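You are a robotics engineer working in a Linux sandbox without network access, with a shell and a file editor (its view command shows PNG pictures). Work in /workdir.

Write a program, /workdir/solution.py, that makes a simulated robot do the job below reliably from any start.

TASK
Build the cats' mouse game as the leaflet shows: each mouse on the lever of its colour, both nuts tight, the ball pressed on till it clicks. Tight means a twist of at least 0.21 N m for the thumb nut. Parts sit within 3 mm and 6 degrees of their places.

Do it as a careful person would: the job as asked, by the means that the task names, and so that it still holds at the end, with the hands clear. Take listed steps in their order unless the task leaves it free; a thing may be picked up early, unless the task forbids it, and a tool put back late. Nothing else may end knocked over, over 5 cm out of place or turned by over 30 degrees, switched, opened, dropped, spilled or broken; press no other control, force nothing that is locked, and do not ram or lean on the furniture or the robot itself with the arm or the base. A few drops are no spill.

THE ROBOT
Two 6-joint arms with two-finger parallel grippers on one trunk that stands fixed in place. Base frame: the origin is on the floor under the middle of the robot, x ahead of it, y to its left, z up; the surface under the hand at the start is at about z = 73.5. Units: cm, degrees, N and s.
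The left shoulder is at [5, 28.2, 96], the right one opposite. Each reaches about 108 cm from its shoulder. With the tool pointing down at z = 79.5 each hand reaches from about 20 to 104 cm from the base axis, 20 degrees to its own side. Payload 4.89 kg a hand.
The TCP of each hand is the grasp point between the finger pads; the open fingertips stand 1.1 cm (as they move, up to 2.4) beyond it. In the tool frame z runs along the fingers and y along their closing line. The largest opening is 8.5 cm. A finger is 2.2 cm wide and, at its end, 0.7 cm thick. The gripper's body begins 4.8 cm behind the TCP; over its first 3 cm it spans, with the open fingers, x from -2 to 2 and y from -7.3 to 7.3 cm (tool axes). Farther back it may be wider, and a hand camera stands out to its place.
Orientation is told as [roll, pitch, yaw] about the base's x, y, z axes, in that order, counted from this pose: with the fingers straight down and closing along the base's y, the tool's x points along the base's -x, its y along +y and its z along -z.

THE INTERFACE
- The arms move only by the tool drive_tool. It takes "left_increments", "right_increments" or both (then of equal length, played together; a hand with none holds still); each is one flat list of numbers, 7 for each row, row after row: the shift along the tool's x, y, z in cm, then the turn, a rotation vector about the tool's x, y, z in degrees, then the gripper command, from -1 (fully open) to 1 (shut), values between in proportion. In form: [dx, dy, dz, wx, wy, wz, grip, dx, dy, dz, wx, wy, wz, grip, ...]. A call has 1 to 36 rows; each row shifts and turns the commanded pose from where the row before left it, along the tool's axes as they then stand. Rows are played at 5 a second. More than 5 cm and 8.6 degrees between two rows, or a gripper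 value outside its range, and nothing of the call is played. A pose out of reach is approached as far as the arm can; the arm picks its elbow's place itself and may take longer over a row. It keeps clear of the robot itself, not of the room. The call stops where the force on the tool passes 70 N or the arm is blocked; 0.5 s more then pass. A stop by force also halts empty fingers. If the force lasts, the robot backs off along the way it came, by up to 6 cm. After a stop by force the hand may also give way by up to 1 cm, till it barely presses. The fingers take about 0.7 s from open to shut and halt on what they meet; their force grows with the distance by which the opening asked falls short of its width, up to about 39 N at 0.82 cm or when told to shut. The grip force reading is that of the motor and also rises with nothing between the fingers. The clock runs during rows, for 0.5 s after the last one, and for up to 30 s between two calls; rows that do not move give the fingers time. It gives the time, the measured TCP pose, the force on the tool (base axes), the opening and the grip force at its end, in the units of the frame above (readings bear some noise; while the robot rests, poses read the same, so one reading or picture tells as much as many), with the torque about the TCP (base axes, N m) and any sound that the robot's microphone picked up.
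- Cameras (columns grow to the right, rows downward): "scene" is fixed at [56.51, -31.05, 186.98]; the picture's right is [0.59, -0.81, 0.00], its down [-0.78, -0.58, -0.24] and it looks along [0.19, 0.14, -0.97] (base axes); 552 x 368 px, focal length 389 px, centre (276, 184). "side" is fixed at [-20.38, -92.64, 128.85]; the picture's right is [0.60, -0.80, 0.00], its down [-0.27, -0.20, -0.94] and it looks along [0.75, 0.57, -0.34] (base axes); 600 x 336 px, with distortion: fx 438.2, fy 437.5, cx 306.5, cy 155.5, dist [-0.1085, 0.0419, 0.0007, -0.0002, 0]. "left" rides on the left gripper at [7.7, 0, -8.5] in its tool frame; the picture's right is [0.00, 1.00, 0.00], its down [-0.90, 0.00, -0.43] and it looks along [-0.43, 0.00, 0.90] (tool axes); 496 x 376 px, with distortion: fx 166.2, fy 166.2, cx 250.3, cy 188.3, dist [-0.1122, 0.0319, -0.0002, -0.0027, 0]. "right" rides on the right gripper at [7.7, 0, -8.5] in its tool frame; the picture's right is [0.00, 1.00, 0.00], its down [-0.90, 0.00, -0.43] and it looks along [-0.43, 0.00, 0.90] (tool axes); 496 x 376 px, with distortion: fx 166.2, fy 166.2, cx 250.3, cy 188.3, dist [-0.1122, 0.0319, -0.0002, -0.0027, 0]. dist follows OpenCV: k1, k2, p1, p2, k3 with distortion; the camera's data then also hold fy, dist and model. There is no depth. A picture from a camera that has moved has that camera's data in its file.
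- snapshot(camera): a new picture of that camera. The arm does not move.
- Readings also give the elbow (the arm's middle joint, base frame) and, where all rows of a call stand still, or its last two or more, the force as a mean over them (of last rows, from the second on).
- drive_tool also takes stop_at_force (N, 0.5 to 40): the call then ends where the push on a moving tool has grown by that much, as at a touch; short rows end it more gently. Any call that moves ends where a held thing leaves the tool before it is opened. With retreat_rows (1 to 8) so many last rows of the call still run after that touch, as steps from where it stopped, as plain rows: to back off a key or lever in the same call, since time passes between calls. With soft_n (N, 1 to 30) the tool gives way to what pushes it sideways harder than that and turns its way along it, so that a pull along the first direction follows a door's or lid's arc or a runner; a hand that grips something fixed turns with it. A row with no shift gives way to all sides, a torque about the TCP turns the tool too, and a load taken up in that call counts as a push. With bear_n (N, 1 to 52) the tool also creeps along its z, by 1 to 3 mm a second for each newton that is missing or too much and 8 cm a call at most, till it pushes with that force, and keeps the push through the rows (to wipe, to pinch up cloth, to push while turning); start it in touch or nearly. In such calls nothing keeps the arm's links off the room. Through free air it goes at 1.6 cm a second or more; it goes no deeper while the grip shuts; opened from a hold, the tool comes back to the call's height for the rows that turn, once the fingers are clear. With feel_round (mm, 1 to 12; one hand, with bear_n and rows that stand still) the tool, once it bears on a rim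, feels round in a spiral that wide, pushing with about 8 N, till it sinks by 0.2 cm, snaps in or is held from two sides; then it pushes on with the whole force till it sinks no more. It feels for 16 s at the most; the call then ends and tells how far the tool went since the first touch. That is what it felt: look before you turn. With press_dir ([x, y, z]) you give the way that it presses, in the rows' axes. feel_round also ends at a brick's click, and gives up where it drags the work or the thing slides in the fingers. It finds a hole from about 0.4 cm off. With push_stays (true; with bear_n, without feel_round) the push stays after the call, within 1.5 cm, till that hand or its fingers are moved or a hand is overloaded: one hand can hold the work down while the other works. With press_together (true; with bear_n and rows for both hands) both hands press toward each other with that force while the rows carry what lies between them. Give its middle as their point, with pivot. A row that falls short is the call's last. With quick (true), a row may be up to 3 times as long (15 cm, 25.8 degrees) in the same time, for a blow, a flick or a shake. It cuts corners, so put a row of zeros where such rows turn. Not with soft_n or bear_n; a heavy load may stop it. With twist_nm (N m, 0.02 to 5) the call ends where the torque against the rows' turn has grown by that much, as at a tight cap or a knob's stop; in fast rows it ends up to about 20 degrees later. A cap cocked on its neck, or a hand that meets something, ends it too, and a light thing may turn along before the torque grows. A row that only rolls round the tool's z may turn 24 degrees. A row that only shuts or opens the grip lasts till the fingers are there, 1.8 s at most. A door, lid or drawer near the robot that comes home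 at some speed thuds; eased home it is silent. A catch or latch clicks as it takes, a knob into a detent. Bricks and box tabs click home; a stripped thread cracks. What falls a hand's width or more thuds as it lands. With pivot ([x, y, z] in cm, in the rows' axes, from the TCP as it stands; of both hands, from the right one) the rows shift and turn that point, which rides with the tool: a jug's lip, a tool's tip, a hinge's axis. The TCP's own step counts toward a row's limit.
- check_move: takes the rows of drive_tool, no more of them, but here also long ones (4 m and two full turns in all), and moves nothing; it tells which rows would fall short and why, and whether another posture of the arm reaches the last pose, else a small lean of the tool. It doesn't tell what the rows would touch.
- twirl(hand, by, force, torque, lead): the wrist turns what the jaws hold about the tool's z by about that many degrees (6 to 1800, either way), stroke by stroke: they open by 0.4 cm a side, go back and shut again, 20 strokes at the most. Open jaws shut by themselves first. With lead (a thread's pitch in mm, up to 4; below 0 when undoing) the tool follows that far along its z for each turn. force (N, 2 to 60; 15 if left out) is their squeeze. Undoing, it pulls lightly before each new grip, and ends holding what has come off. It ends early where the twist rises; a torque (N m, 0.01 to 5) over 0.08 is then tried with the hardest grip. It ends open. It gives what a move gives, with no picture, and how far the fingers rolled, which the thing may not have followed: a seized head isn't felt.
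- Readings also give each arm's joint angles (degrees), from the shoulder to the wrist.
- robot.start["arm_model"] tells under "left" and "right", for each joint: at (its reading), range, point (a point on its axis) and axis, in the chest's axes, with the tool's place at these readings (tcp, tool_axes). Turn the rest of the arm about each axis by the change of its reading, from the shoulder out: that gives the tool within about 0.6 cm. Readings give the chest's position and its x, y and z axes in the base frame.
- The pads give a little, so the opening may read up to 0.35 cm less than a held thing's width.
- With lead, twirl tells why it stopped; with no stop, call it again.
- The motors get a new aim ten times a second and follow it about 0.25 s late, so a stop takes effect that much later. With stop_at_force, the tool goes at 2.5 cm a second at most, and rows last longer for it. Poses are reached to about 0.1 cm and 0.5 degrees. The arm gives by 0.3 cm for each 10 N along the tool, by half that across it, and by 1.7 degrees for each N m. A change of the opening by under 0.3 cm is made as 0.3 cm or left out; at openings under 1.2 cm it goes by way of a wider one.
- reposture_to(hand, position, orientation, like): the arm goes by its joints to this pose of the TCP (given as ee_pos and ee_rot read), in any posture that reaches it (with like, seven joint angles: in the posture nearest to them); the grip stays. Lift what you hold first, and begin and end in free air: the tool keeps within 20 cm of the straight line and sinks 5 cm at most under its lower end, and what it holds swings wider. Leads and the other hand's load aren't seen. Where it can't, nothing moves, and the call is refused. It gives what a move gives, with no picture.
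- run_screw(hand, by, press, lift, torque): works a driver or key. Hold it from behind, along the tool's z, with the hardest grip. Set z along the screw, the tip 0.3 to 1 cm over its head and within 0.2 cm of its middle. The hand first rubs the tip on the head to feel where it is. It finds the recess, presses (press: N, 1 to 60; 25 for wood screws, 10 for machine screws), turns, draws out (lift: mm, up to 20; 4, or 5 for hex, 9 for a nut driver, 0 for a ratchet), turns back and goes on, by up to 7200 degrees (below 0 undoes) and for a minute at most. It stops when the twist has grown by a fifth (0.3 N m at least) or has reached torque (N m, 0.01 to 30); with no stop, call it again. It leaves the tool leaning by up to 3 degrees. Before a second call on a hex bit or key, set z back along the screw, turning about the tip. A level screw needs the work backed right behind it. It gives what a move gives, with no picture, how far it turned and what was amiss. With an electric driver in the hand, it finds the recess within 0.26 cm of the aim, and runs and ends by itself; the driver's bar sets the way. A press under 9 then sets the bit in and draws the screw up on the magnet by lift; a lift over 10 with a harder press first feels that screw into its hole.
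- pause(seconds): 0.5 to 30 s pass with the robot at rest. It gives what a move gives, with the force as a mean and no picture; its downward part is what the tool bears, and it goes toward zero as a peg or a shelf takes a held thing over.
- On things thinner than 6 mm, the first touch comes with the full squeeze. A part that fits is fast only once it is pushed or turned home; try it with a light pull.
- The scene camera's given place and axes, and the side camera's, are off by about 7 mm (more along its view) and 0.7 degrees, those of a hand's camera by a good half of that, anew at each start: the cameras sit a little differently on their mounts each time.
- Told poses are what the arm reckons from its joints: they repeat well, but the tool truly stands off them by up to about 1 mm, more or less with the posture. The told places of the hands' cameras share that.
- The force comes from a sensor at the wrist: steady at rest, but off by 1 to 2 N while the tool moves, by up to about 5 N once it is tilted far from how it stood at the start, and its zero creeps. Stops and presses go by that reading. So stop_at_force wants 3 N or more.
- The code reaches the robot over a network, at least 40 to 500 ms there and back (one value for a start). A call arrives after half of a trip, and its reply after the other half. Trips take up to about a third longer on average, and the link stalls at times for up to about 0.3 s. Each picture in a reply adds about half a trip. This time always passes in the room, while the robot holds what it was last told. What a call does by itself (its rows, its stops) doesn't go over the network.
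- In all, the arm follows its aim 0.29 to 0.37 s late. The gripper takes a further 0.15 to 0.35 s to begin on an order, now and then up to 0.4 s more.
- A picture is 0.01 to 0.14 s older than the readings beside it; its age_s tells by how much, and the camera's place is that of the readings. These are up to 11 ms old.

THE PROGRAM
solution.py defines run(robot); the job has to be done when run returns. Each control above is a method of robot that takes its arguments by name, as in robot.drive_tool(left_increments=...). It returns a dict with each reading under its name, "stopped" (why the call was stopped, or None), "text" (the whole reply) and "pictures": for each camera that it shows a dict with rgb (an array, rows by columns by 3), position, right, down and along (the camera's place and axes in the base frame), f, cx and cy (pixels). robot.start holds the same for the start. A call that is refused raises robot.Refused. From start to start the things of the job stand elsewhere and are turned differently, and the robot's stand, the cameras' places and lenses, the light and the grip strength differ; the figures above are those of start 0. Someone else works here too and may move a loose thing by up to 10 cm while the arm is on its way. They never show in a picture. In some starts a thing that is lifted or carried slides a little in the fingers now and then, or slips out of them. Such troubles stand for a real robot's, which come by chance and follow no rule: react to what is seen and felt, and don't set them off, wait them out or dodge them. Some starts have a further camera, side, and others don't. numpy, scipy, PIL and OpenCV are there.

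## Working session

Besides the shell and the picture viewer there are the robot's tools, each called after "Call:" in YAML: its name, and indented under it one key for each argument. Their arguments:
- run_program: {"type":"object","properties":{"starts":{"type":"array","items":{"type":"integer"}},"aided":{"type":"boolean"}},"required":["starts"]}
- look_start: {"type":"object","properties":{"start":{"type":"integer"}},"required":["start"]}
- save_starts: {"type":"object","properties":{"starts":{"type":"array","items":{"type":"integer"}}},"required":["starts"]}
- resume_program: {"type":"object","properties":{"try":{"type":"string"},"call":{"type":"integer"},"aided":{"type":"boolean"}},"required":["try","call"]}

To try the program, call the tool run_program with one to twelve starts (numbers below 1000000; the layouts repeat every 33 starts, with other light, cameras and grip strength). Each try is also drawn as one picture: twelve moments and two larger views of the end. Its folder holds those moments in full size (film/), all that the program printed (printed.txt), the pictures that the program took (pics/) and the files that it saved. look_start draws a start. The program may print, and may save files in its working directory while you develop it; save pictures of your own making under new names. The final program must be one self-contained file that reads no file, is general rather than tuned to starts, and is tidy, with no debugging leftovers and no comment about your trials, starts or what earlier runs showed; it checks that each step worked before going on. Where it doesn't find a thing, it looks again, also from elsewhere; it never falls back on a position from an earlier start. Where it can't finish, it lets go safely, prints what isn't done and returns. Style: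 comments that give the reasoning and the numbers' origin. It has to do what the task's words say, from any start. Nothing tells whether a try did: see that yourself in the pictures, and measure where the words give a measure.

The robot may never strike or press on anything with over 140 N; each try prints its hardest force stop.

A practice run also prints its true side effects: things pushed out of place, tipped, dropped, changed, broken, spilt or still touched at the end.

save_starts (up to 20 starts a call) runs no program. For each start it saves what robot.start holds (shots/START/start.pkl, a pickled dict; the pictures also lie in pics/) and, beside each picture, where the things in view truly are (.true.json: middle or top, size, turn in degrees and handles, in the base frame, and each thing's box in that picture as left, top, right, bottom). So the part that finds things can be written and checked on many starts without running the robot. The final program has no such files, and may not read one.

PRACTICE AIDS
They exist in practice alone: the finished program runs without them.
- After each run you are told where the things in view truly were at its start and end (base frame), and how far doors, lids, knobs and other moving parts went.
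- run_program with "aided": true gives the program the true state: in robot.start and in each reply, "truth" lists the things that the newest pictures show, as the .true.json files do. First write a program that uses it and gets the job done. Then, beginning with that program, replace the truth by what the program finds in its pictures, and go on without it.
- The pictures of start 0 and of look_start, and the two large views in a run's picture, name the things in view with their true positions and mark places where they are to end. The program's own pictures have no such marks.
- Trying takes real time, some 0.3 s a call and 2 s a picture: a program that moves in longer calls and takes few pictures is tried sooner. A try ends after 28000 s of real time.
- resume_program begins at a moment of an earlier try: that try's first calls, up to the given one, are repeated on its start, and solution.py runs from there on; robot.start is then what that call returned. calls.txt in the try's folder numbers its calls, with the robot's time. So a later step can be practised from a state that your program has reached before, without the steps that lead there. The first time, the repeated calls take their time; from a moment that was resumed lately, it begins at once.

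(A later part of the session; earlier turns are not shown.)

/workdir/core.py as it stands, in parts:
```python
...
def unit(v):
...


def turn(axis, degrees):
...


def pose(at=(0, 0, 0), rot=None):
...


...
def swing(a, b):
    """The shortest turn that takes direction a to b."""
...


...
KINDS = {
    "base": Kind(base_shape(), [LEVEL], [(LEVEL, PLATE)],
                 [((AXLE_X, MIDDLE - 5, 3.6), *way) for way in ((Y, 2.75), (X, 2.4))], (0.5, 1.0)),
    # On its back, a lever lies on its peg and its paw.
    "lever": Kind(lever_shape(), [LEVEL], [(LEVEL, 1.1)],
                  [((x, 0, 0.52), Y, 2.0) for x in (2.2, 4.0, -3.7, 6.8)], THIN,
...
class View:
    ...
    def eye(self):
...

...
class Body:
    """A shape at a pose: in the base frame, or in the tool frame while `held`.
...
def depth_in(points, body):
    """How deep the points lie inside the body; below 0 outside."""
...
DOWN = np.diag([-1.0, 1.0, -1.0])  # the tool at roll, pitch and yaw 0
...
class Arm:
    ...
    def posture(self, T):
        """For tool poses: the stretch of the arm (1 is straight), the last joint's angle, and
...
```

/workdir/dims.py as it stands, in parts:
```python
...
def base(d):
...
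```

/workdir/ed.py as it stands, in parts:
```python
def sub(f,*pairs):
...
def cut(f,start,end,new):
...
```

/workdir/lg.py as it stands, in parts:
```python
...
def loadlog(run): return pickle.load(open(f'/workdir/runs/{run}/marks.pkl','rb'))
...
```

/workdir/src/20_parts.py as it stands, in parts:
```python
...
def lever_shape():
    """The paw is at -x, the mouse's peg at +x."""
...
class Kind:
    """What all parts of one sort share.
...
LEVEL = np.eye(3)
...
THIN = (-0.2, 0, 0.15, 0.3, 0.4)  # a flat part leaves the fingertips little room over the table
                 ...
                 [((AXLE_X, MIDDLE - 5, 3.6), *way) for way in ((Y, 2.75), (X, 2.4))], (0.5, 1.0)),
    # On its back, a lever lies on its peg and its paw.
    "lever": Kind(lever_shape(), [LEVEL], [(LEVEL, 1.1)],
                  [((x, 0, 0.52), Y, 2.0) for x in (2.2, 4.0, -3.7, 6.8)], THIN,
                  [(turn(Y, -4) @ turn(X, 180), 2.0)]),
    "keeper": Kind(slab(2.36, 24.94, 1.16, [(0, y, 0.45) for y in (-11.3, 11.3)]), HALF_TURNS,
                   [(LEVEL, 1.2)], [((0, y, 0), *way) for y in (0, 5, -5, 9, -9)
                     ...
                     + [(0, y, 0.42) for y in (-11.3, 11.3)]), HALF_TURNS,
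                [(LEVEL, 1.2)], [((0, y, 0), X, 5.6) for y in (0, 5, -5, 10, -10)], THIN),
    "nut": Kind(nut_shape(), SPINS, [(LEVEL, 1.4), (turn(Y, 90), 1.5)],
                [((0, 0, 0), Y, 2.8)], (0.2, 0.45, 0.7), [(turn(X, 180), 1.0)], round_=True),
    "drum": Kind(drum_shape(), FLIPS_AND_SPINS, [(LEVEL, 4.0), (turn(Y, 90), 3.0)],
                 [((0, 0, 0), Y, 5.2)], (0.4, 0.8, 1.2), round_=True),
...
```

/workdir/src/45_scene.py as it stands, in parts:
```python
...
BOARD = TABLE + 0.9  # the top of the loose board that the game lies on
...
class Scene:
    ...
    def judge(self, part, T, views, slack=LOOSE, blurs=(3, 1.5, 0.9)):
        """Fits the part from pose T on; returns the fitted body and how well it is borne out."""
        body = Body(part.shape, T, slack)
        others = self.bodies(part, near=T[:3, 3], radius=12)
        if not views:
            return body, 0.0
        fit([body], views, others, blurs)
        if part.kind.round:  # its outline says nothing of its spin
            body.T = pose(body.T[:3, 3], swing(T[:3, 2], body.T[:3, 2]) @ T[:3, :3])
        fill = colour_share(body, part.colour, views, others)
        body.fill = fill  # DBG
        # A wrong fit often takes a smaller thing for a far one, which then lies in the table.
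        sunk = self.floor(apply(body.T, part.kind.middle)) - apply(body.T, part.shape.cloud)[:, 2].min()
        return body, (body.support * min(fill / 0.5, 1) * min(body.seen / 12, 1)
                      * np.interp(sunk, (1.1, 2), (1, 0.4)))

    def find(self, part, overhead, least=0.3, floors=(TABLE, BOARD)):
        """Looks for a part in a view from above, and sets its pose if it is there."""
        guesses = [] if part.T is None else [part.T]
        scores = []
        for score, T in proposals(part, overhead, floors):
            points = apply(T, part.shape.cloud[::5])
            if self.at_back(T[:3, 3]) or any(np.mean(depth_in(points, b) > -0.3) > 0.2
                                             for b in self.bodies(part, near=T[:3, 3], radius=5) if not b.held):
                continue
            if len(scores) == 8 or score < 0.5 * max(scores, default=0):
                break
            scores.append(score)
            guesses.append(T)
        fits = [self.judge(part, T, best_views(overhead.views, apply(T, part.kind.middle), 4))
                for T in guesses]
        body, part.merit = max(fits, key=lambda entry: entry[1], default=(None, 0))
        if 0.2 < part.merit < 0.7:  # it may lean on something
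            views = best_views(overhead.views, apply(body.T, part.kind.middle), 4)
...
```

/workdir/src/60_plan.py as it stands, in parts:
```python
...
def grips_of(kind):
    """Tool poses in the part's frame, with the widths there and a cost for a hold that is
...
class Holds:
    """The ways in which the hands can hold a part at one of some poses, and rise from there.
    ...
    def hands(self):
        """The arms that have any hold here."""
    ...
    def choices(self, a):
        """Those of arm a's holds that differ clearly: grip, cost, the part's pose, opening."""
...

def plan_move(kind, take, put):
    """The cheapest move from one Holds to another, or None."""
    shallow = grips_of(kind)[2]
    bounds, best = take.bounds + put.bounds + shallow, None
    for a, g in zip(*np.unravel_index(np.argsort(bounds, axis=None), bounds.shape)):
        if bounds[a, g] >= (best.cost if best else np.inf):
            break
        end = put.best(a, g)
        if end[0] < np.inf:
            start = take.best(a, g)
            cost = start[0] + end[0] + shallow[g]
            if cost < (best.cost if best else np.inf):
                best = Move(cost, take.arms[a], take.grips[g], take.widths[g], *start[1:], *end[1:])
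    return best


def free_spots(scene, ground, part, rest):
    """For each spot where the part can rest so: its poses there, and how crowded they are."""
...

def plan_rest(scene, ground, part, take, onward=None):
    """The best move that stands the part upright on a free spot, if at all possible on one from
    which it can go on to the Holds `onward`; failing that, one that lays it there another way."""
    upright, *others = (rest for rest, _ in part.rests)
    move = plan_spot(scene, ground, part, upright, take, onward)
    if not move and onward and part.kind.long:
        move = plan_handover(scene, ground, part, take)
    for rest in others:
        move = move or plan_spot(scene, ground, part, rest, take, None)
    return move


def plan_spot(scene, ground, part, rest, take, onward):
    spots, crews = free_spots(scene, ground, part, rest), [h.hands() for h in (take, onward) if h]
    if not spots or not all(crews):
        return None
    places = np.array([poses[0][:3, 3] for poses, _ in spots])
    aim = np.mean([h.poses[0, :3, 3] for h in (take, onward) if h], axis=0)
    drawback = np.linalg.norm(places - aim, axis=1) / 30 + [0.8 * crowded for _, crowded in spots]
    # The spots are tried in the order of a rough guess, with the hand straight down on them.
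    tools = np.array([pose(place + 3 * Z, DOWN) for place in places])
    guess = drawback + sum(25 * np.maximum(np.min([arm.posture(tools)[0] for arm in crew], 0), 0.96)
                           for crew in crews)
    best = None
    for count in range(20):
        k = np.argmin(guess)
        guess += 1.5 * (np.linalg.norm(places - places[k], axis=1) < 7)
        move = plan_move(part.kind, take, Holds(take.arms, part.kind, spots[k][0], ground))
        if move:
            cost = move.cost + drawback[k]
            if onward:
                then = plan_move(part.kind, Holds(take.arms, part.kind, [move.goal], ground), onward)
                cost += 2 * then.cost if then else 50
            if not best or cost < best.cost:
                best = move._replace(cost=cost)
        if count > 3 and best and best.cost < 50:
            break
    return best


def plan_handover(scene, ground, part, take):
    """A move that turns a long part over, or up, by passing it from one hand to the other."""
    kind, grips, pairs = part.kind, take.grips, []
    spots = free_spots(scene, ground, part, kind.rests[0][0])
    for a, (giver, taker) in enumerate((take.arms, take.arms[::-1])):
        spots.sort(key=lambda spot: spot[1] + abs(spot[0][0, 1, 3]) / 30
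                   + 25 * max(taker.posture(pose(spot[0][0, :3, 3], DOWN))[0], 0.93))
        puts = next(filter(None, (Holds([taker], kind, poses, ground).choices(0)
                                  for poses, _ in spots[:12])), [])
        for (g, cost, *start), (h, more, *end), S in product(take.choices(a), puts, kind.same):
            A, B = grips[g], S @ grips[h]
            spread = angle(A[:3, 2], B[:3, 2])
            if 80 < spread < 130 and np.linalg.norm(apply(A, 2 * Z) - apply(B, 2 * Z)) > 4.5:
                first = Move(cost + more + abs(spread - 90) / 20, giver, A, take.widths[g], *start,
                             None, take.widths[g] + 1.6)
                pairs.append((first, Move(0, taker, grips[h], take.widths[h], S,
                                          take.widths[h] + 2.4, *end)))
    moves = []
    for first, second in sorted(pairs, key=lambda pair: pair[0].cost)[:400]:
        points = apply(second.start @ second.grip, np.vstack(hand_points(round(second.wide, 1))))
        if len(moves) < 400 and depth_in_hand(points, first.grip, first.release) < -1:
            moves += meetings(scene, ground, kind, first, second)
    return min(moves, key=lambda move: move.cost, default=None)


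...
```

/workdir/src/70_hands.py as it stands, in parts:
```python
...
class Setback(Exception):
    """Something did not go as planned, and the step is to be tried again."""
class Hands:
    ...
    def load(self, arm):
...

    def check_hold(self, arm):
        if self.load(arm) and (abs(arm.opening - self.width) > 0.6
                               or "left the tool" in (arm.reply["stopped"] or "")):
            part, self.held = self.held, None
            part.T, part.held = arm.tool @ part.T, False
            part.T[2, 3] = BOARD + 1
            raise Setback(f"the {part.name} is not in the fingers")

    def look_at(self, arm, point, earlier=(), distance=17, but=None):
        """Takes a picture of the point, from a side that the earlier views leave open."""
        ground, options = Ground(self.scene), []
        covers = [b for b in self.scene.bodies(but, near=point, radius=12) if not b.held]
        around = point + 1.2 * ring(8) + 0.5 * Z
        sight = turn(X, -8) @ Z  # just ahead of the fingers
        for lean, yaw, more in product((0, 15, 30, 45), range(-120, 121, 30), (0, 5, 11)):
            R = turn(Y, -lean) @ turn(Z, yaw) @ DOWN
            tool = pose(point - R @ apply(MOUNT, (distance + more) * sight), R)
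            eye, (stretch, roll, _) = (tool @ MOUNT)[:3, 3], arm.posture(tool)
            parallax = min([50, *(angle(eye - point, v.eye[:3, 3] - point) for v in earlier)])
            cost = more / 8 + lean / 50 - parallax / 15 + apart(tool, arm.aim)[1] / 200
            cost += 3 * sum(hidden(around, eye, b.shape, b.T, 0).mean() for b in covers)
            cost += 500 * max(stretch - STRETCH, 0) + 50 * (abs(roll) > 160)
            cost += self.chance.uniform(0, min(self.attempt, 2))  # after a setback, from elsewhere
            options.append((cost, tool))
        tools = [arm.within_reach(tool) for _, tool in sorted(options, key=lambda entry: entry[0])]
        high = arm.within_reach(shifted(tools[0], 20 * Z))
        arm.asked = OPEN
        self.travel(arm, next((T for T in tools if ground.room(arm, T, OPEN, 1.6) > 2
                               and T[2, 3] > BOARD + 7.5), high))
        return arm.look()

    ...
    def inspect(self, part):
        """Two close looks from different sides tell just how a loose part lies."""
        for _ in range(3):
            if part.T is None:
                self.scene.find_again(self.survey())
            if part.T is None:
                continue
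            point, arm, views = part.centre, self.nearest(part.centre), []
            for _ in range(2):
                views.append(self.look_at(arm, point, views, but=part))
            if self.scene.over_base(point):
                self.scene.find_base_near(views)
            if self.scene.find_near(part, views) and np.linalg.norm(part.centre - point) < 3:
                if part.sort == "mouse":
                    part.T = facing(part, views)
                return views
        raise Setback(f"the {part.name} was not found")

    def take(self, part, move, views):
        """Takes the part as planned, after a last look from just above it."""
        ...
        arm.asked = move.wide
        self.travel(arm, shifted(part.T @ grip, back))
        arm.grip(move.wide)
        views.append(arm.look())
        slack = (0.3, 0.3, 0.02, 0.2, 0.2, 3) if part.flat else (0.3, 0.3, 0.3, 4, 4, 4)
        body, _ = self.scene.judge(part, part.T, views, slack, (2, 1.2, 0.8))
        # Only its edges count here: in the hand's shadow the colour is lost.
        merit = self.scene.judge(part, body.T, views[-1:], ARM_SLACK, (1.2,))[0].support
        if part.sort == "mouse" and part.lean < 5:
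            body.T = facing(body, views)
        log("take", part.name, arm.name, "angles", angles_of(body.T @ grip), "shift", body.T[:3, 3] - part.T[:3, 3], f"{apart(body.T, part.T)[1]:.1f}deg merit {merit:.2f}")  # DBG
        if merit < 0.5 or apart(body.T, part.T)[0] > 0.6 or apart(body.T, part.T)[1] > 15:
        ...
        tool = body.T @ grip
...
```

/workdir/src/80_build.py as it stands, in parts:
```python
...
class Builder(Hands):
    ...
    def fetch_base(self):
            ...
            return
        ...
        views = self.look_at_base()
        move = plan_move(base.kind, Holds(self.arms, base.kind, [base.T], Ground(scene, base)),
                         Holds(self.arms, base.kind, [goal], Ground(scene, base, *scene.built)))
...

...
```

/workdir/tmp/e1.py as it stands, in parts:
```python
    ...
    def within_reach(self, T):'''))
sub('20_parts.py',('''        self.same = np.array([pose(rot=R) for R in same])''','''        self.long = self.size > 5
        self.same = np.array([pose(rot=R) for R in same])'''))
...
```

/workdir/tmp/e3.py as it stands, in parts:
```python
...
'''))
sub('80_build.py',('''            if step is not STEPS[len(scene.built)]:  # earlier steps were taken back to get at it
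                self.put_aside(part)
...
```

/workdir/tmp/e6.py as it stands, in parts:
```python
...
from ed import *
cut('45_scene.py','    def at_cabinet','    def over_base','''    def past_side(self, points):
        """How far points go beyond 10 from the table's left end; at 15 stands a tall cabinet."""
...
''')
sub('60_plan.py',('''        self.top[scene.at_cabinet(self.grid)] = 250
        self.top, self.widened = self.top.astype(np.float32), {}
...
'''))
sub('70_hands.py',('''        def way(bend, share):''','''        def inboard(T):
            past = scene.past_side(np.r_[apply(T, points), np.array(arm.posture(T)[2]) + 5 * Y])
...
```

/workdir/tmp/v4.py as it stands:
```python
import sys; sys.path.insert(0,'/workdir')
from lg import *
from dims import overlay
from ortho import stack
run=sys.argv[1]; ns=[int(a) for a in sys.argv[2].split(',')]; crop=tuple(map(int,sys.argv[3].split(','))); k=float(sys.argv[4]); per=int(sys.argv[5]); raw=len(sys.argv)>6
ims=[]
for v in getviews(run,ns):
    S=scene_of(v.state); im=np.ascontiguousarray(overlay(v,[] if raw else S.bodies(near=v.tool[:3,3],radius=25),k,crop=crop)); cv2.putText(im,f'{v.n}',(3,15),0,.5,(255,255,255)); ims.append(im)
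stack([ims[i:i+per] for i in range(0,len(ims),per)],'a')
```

View /workdir/tmp/a.png

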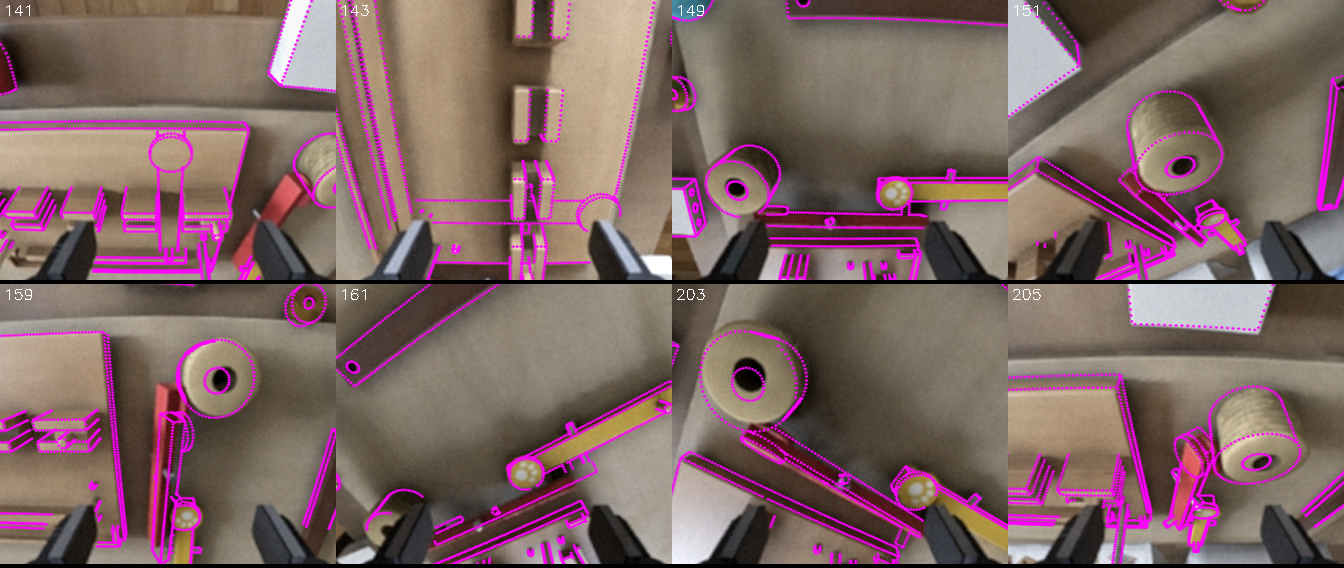

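```bash
cd /workdir && python3 lg.py 032_start9 259 268 150 | cut -c1-300; python3 tmp/v4.py 032_start9 257,259,262,270 0,0,496,376 0.9 2 raw; cat > tmp/t9.py <<'EOF'
import sys; sys.path.insert(0,'/workdir')
from lg import *
M,L=loadlog('032_start9')
for l in L:
    if l[1]=='snapshot' and l[0] in (143,151,161,205,249,259,262,270,272):
        print(l[0],[ (t['centre'],t['size'],t['yaw'],t['tilt'],t['foot_top_z']) for t in l[3]['truth'] if t['name']=='red lever'])
rng=np.random.default_rng(0)
for name,k in KINDS.items():
    if name in('base',): continue
    P=k.shape.cloud; lo,hi=P.min(0),P.max(0); Q=rng.uniform(lo,hi,(200000,3)); com=Q[depth_in(Q,Body(k.shape,np.eye(4)))>0].mean(0)
    H=P[ConvexHull(P).vertices]-com
    D=unit(rng.normal(size=(3000,3)))
    for it in range(1500):
        s=H[np.argmax(D@H.T,1)]; g=s-D*np.sum(s*D,1)[:,None]; D=unit(D-0.004*g/(np.linalg.norm(g,axis=1,keepdims=True)+1e-9))
    if k.round: D=np.c_[np.hypot(D[:,0],D[:,1]),0*D[:,0],D[:,2]]
    u,i,c=np.unique(np.round(D*4),axis=0,return_index=True,return_counts=True)
    print(name,com,[(D[j].round(2).tolist(),round(n/30)) for j,n in zip(i,c) if n>20])
EOF
python3 tmp/t9.py
```

```text
259 snap left
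260 drive l 6 [-1.5  -0.43  2.19  1.74 14.98 13.6 ] {} t763.9 [78.38 19.46 82.18] [  0.   -0.1 -13.6] w 3.55 F [0.5 0.1 0.9]  
261 drive l 2 [0. 0. 0. 0. 0. 0.] {} t765.5 [78.37 19.48 82.17] [  0.   -0.1 -13.6] w 3.55 F [0.4 0.  0.9]  
262 snap left
263 drive l 1 [ 0.02 -0.05  0.48 -0.2  -0.2   0.18] {} t767.7 [78.39 19.4  81.61] [  0.2  -0.4 -13.9] w 3.55 F [ 0.1 -0.1  0.5]  
264 drive l 9 [ 0.02 -0.02  4.5   0.    0.    0.  ] {'stop_at_force': 4} t770.6 [78.38 19.43 77.17] [  0.1  -0.4 -13.9] w 3.55 F [0.6 0.1 0.7]  
265 drive l 2 [0. 0. 0. 0. 0. 0.] {} t772.6 [78.37 19.43 77.16] [  0.1  -0.3 -13.9] w 2.21 F [0.3 0.  0.8]  
266 drive l 13 [-7.1  12.65 -4.9   0.26  0.2   1.09] {} t776.9 [88.41 29.91 82.07] [  0.1  -0.3 -14.9] w 2.21 F [0.7 0.1 0.5]  
267 drive l 12 [0.  0.  5.6 0.  0.  0. ] {'stop_at_force': 4} t780.2 [88.43 29.9  77.63] [  0.1  -0.4 -14.9] w 1.2 F [0.5 0.  1.7] stopped in row 12 (left hand): the force on the tool changed by as much as was asked; the commanded pose now lies on the row's line, as far along as t 
268 drive l 22 [ 42.03  10.41 -28.52   0.05   0.41 -14.9 ] {} t786.1 [ 48.04  46.13 106.09] [-0.2  0.1  0. ] w 1.2 F [ 1.  -0.1 -0.5]  
143 [([79.5, 19.6, 76.0], [4.2, 16.6, 2.7], 72.0, 112, [72.8, 79.3])]
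151 [([79.5, 19.6, 76.0], [4.2, 16.6, 2.7], 72.0, 112, [72.8, 79.3])]
161 [([79.5, 19.6, 76.0], [4.2, 16.6, 2.7], 74.0, 115, [72.8, 79.2])]
205 [([79.5, 19.7, 75.8], [4.2, 16.6, 2.7], 80.0, 123, [72.8, 78.9])]
249 [([82.2, 20.3, 75.6], [4.2, 16.6, 2.7], 85.0, 132, [73.0, 78.3])]
259 [([82.0, 18.9, 75.6], [4.2, 16.6, 2.7], 76.0, 132, [73.0, 78.3])]
262 [([82.0, 18.9, 75.6], [4.2, 16.6, 2.7], 76.0, 132, [73.0, 78.3])]
270 [([51.7, 46.8, 104.8], [4.2, 16.6, 2.7], 11.0, 90, [102.4, 107.3])]
272 [([51.7, 46.8, 104.8], [4.2, 16.6, 2.7], 10.0, 90, [102.4, 107.3])]
lever [-0.5   0.    0.61] [([0.1, -0.99, -0.13], 1), ([0.11, -0.99, -0.0], 3), ([0.1, -0.99, 0.13], 1), ([0.01, -0.73, 0.69], 12), ([-0.02, -0.51, 0.86], 1), ([-0.0, -0.23, -0.97], 1), ([-0.04, -0.35, 0.94], 1), ([0.0, 0.0, -1.0], 44), ([-0.07, 0.0, 1.0], 16), ([0.0, 0.15, -0.99], 1), ([-0.04, 0.31, 0.95], 1), ([0.02, 0.72, 0.69], 11), ([0.1, 0.99, -0.13], 1), ([0.11, 0.99, -0.0], 4), ([0.11, 0.99, 0.13], 1)]
keeper [-0.   -0.01  0.  ] [([-0.92, -0.0, -0.38], 1), ([-0.98, -0.0, -0.21], 2), ([-1.0, 0.0, -0.0], 8), ([-0.98, 0.0, 0.2], 2), ([-0.92, -0.0, 0.4], 1), ([-0.77, -0.0, -0.64], 2), ([-0.84, 0.0, -0.54], 1), ([-0.79, -0.0, 0.62], 1), ([-0.74, -0.0, 0.67], 1), ([-0.42, 0.0, -0.91], 1), ([-0.53, 0.0, -0.85], 2), ([-0.53, -0.0, 0.85], 1), ([-0.45, -0.0, 0.89], 1), ([-0.31, 0.0, -0.95], 3), ([-0.29, -0.0, 0.96], 2), ([-0.0, 0.0, -1.0], 18), ([0.0, -0.0, 1.0], 20), ([0.33, -0.0, -0.95], 3), ([0.17, 0.0, 0.99], 2), ([0.43, -0.0, -0.9], 1), ([0.53, -0.0, -0.85], 1), ([0.61, 0.0, 0.79], 1), ([0.38, -0.0, 0.92], 1), ([0.71, -0.0, -0.71], 2), ([0.82, 0.0, -0.57], 1), ([0.86, -0.0, 0.51], 1), ([0.71, 0.0, 0.71], 2), ([0.91, -0.0, -0.41], 1), ([0.98, 0.0, -0.17], 2), ([1.0, -0.0, -0.0], 9), ([0.96, 0.0, 0.28], 2), ([0.91, 0.0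, 0.41], 1)]
mouse [ 0.   -0.    1.78] [([0.0, 0.0, -1.0], 10), ([1.0, 0.0, 0.0], 90)]
block [-0.01  0.    0.  ] [([-1.0, 0.0, 0.0], 8), ([-0.0, -1.0, 0.0], 31), ([0.0, 0.0, -1.0], 9), ([0.0, 0.0, 1.0], 10), ([0.0, 1.0, -0.0], 32), ([1.0, -0.0, -0.0], 10)]
wall [ 0.   -0.01 -0.  ] [([-0.98, 0.0, -0.18], 2), ([-1.0, 0.0, 0.0], 31), ([-0.96, 0.0, 0.28], 1), ([-0.72, -0.0, -0.69], 1), ([-0.86, -0.0, 0.51], 1), ([-0.77, 0.0, 0.64], 1), ([-0.5, 0.0, -0.87], 1), ([-0.49, 0.0, 0.87], 1), ([-0.17, -0.0, -0.99], 1), ([-0.25, 0.0, 0.97], 1), ([-0.0, 0.0, -1.0], 8), ([-0.0, 0.0, 1.0], 7), ([0.27, 0.0, -0.96], 1), ([0.29, -0.0, 0.96], 1), ([0.71, -0.0, 0.7], 1), ([0.97, 0.0, -0.22], 1), ([1.0, -0.0, -0.0], 31), ([0.99, -0.0, 0.16], 1), ([0.92, -0.0, 0.4], 1)]
lid [ 0.   -0.01 -0.  ] [([-0.91, -0.0, -0.41], 1), ([-0.99, 0.0, -0.13], 1), ([-1.0, -0.0, -0.0], 6), ([-0.93, -0.0, 0.36], 1), ([-0.88, 0.0, 0.47], 1), ([-0.64, 0.0, -0.77], 1), ([-0.85, 0.0, -0.53], 1), ([-0.76, 0.0, 0.65], 1), ([-0.48, 0.0, -0.88], 1), ([-0.58, -0.0, -0.82], 1), ([-0.5, -0.0, 0.87], 1), ([-0.45, -0.0, 0.89], 1), ([-0.32, -0.0, -0.95], 2), ([-0.36, 0.0, 0.93], 1), ([0.0, -0.0, -1.0], 32), ([0.0, -0.0, 1.0], 31), ([0.24, 0.0, -0.97], 1), ([0.13, -0.0, 0.99], 1), ([0.48, -0.0, 0.87], 1), ([0.73, -0.0, -0.69], 1), ([0.69, 0.0, 0.72], 1), ([0.98, -0.0, -0.2], 1), ([1.0, 0.0, -0.0], 6), ([0.98, -0.0, 0.19], 1)]
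nut [ 0.   -0.   -0.11] [([0.0, 0.0, -1.0], 12), ([0.0, -0.0, 1.0], 30), ([0.65, 0.0, -0.76], 26), ([1.0, 0.0, -0.0], 32)]
drum [-0.  0. -0.] [([0.0, -0.0, -1.0], 21), ([0.0, 0.0, 1.0], 19), ([1.0, 0.0, 0.0], 60)]
ball [ 0.   -0.01 -0.34] [([0.0, -0.0, -1.0], 5), ([0.3, 0.0, 0.95], 2), ([0.97, -0.0, -0.25], 91)]
```

View /workdir/tmp/a.png

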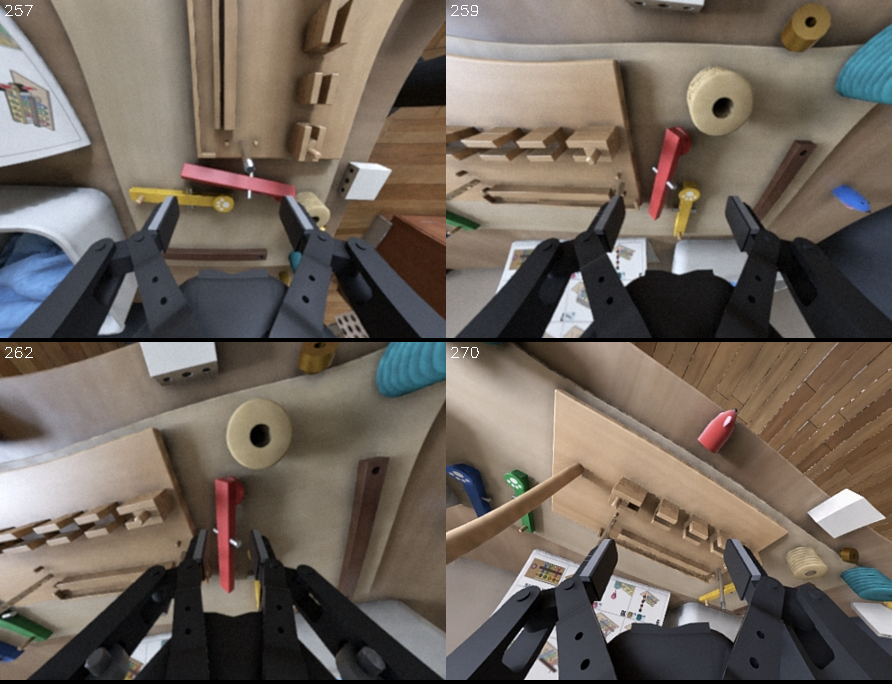

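```bash
cd /workdir && cat o2.py | head -60; cat > tmp/e7.py <<'EOF'
import sys; sys.path.insert(0,'/workdir')
from ed import *
sub('20_parts.py',('''    # On its back, a lever lies on its peg and its paw.
    "lever": Kind(lever_shape(), [LEVEL], [(LEVEL, 1.1)],
                  [((x, 0, 0.52), Y, 2.0) for x in (2.2, 4.0, -3.7, 6.8)], THIN,
                  [(turn(Y, -4) @ turn(X, 180), 2.0)]),
''','''    # A fallen lever lies on its peg and its paw, and it may lean on an end of its axle as well.
    "lever": Kind(lever_shape(), [LEVEL], [(LEVEL, 1.1)],
                  [((x, 0, 0.52), *way) for x in (2.2, 4.0, -3.7, 6.8)
                   for way in ((Y, 2.0), (Z, 1.05))], THIN,
                  [(turn(Y, -4) @ turn(X, 180), 2.0), (turn(X, 133), 2.2), (turn(X, -133), 2.2)]),
'''),
('''                [(LEVEL, 1.2)], [((0, y, 0), X, 5.6) for y in (0, 5, -5, 10, -10)], THIN),
''','''                [(LEVEL, 1.2)], [*(((0, y, 0), X, 5.6) for y in (0, 5, -5, 10, -10)),
                                 *(((1.5, y, 0), Z, 1.2) for y in (0, 5, -5))], THIN,
                [(turn(Y, 90), 5.6)]),
'''),
('''[((0, 0, 0), Y, 2.8)], (0.2, 0.45, 0.7), [(turn(X, 180), 1.0)], round_=True),''',
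'''[((0, 0, 0), Y, 2.8)], (0.2, 0.45, 0.7),
                [(turn(Y, 180), 1.0), (turn(Y, 41), 1.5)], round_=True),'''))
sub('45_scene.py',('''            body.T = pose(body.T[:3, 3], swing(T[:3, 2], body.T[:3, 2]) @ T[:3, :3])
''','''            axis = body.T[:3, 2]
            R = swing(T[:3, 2], axis) @ T[:3, :3]
            if abs(axis[2]) < 0.95:  # lying, it is spun so that one of its grips closes level
                R = np.c_[np.cross(unit(np.cross(Z, axis)), axis), unit(np.cross(Z, axis)), axis]
            body.T = pose(body.T[:3, 3], R)
'''),
('len(scores) == 8 or','len(scores) == max(8, 4 * len(part.rests)) or'))
sub('70_hands.py',('''                if part.sort == "mouse":
''','''                if part.sort == "mouse" and part.lean < 5:
'''))
cut('70_hands.py','    def check_hold','    def look_at','''    def check_hold(self, arm):
        part, gone = self.load(arm), "left the tool" in (arm.reply["stopped"] or "")
        if part and (gone or arm.opening < 0.4):
            part.T, part.held, self.held = arm.tool @ part.T, False, None
            part.T[2, 3] = BOARD + 1
            raise Setback(f"the {part.name} is not in the fingers")
        if part and abs(arm.opening - self.width) > 0.5:
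            self.width = arm.opening
            raise Setback(f"the {part.name} has turned in the fingers")

''')
cut('60_plan.py','def plan_rest','def plan_handover','''def best_spots(spots, arm):
    """The poses at the spots, those first that are roomy and well within the arm's reach."""
    def drawback(spot):
        place = spot[0][0, :3, 3]
        return spot[1] + abs(place[1]) / 30 + 25 * max(arm.posture(pose(place, DOWN))[0], 0.9)

    return [poses for poses, _ in sorted(spots, key=drawback)]


def plan_rest(scene, ground, part, take, onward=None):
    """The best move that stands the part upright on a free spot, if at all possible on one from
    which it can go on to the Holds `onward`. Failing that, it is laid where it can be stood up."""
    upright, *others = (rest for rest, _ in part.rests)
    move = plan_spot(scene, ground, part, upright, take, onward)
    if not move and part.kind.long:
        move = plan_handover(scene, ground, part, take)
    spots = [] if move or part.kind.long else free_spots(scene, ground, part, upright)
    onward = Holds(take.arms, part.kind, np.vstack(
        [best_spots(spots, arm)[0] for arm in take.arms]), ground) if spots else None
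    for rest in others:
        move = move or plan_spot(scene, ground, part, rest, take, onward)
    return move


def plan_spot(scene, ground, part, rest, take, onward):
    spots, crews = free_spots(scene, ground, part, rest), [h.hands() for h in (take, onward) if h]
    if not spots or not all(crews):
        return None
    places = np.array([poses[0][:3, 3] for poses, _ in spots])
    aim = np.mean([h.poses[0, :3, 3] for h in (take, onward) if h], axis=0)
    drawback = np.linalg.norm(places - aim, axis=1) / 30 + [0.8 * crowded for _, crowded in spots]
    # The spots are tried in the order of a rough guess, with the hand straight down on them.
    tools = np.array([pose(place + 3 * Z, DOWN) for place in places])
    guess = drawback + sum(25 * np.maximum(np.min([arm.posture(tools)[0] for arm in crew], 0), 0.96)
                           for crew in crews)
    at, best = partial(Holds, take.arms, part.kind, ground=ground), None
    for count in range(20):
        k = np.argmin(guess)
        guess += 1.5 * (np.linalg.norm(places - places[k], axis=1) < 7)
        here = at(spots[k][0])
        move = plan_move(take, here)
        then = move and onward and plan_move(at([move.goal]), onward)
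        if move and onward and not then:  # the part's turn there is then chosen for the way on
            then = plan_move(here, onward)
            suited = then and plan_move(take, at([then.start]))
            move, then = (suited, then) if suited else (move, None)
        if move:
            cost = move.cost + drawback[k] + (2 * then.cost if then else 50 * bool(onward))
            if not best or cost < best.cost:
                best = move._replace(cost=cost)
        if count > 3 and best and best.cost < 50:
            break
    return best


''')
cut('60_plan.py','        spots.sort(key','        for (g, cost, *start)','''        puts = next(filter(None, (Holds([taker], kind, poses, ground).choices(0)
                                  for poses in best_spots(spots, taker)[:12])), [])
''')
sub('60_plan.py',('def plan_move(kind, take, put)','def plan_move(take, put)'),('shallow = grips_of(kind)[2]\n    bounds','shallow = grips_of(take.kind)[2]\n    bounds'))
sub('80_build.py',('plan_move(base.kind, Holds','plan_move(Holds'),('plan_move(part.kind, take','plan_move(take'))
EOF
python3 tmp/e7.py && ./build.sh && python3 -c "import core"
```

```text
"""o2.py run:call[:x0,y0,x1,y1] ... (rows split by /) -> tmp/a.png ; suffix n = no overlay"""
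from lg import *
from dims import overlay
from ortho import stack
rows=[[]]
for a in sys.argv[1:]:
    if a=='/': rows.append([]); continue
    f=a.split(':'); run=f[0] or run; raw=f[1].endswith('n'); n=int(f[1].rstrip('n'))
    crop=tuple(map(int,f[2].split(','))) if len(f)>2 else (110,30,390,300)
    v=getviews(run,[n])[0]; S=scene_of(v.state)
    im=np.ascontiguousarray(overlay(v,[] if raw else S.bodies(near=v.tool[:3,3],radius=25),min(560/(crop[2]-crop[0]),5),crop=crop)); cv2.putText(im,f'{run[4:]}:{n}',(3,15),0,.5,(255,255,255)); rows[-1].append(im)
stack(rows,'a')
```

```bash
cd /workdir; ls; wc -l src/*.py; ls runs | tail -20; nproc; free -g
```

```text
__pycache__
all6.sh
b1.py
b2.py
b3.py
b4.py
b5.py
b6.py
b7.py
b8.py
ba.py
build.sh
core.py
data.py
dims.py
ed.py
exp
exp.sh
geo.py
h1.py
kin.py
leaf.py
lg.py
lu.py
m1.py
m2.py
m3.py
m4.py
mini.py
o1.py
o2.py
ortho.py
p1.py
p2.py
pics
rt.py
runs
s1.py
s10.py
s11.py
s12.py
s13.py
s2.py
s3.py
s4.py
s5.py
s6.py
s7.py
s8.py
s9.py
sheet.py
shots
solution.py
src
start0
things.py
tmp
up.py
   180 src/10_geometry.py
   193 src/20_parts.py
   259 src/30_vision.py
   157 src/40_find.py
   272 src/45_scene.py
   124 src/50_arm.py
   339 src/60_plan.py
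    19 src/65_steps.py
   351 src/70_hands.py
   313 src/80_build.py
    87 src/99_debug.py
  2294 total
018_start4
019_start4
020_start4
021_start4
022_start14
023_start14
024_start14
025_start0
025_start14
026_start0
027_start0
028_start0
028_start14
028_start5
028_start7
029_start14
030_start0
031_start0
032_start1
032_start9
2
               total        used        free      shared  buff/cache   available
Mem:               3           0           3           0           0           3
Swap:              0           0           0
```

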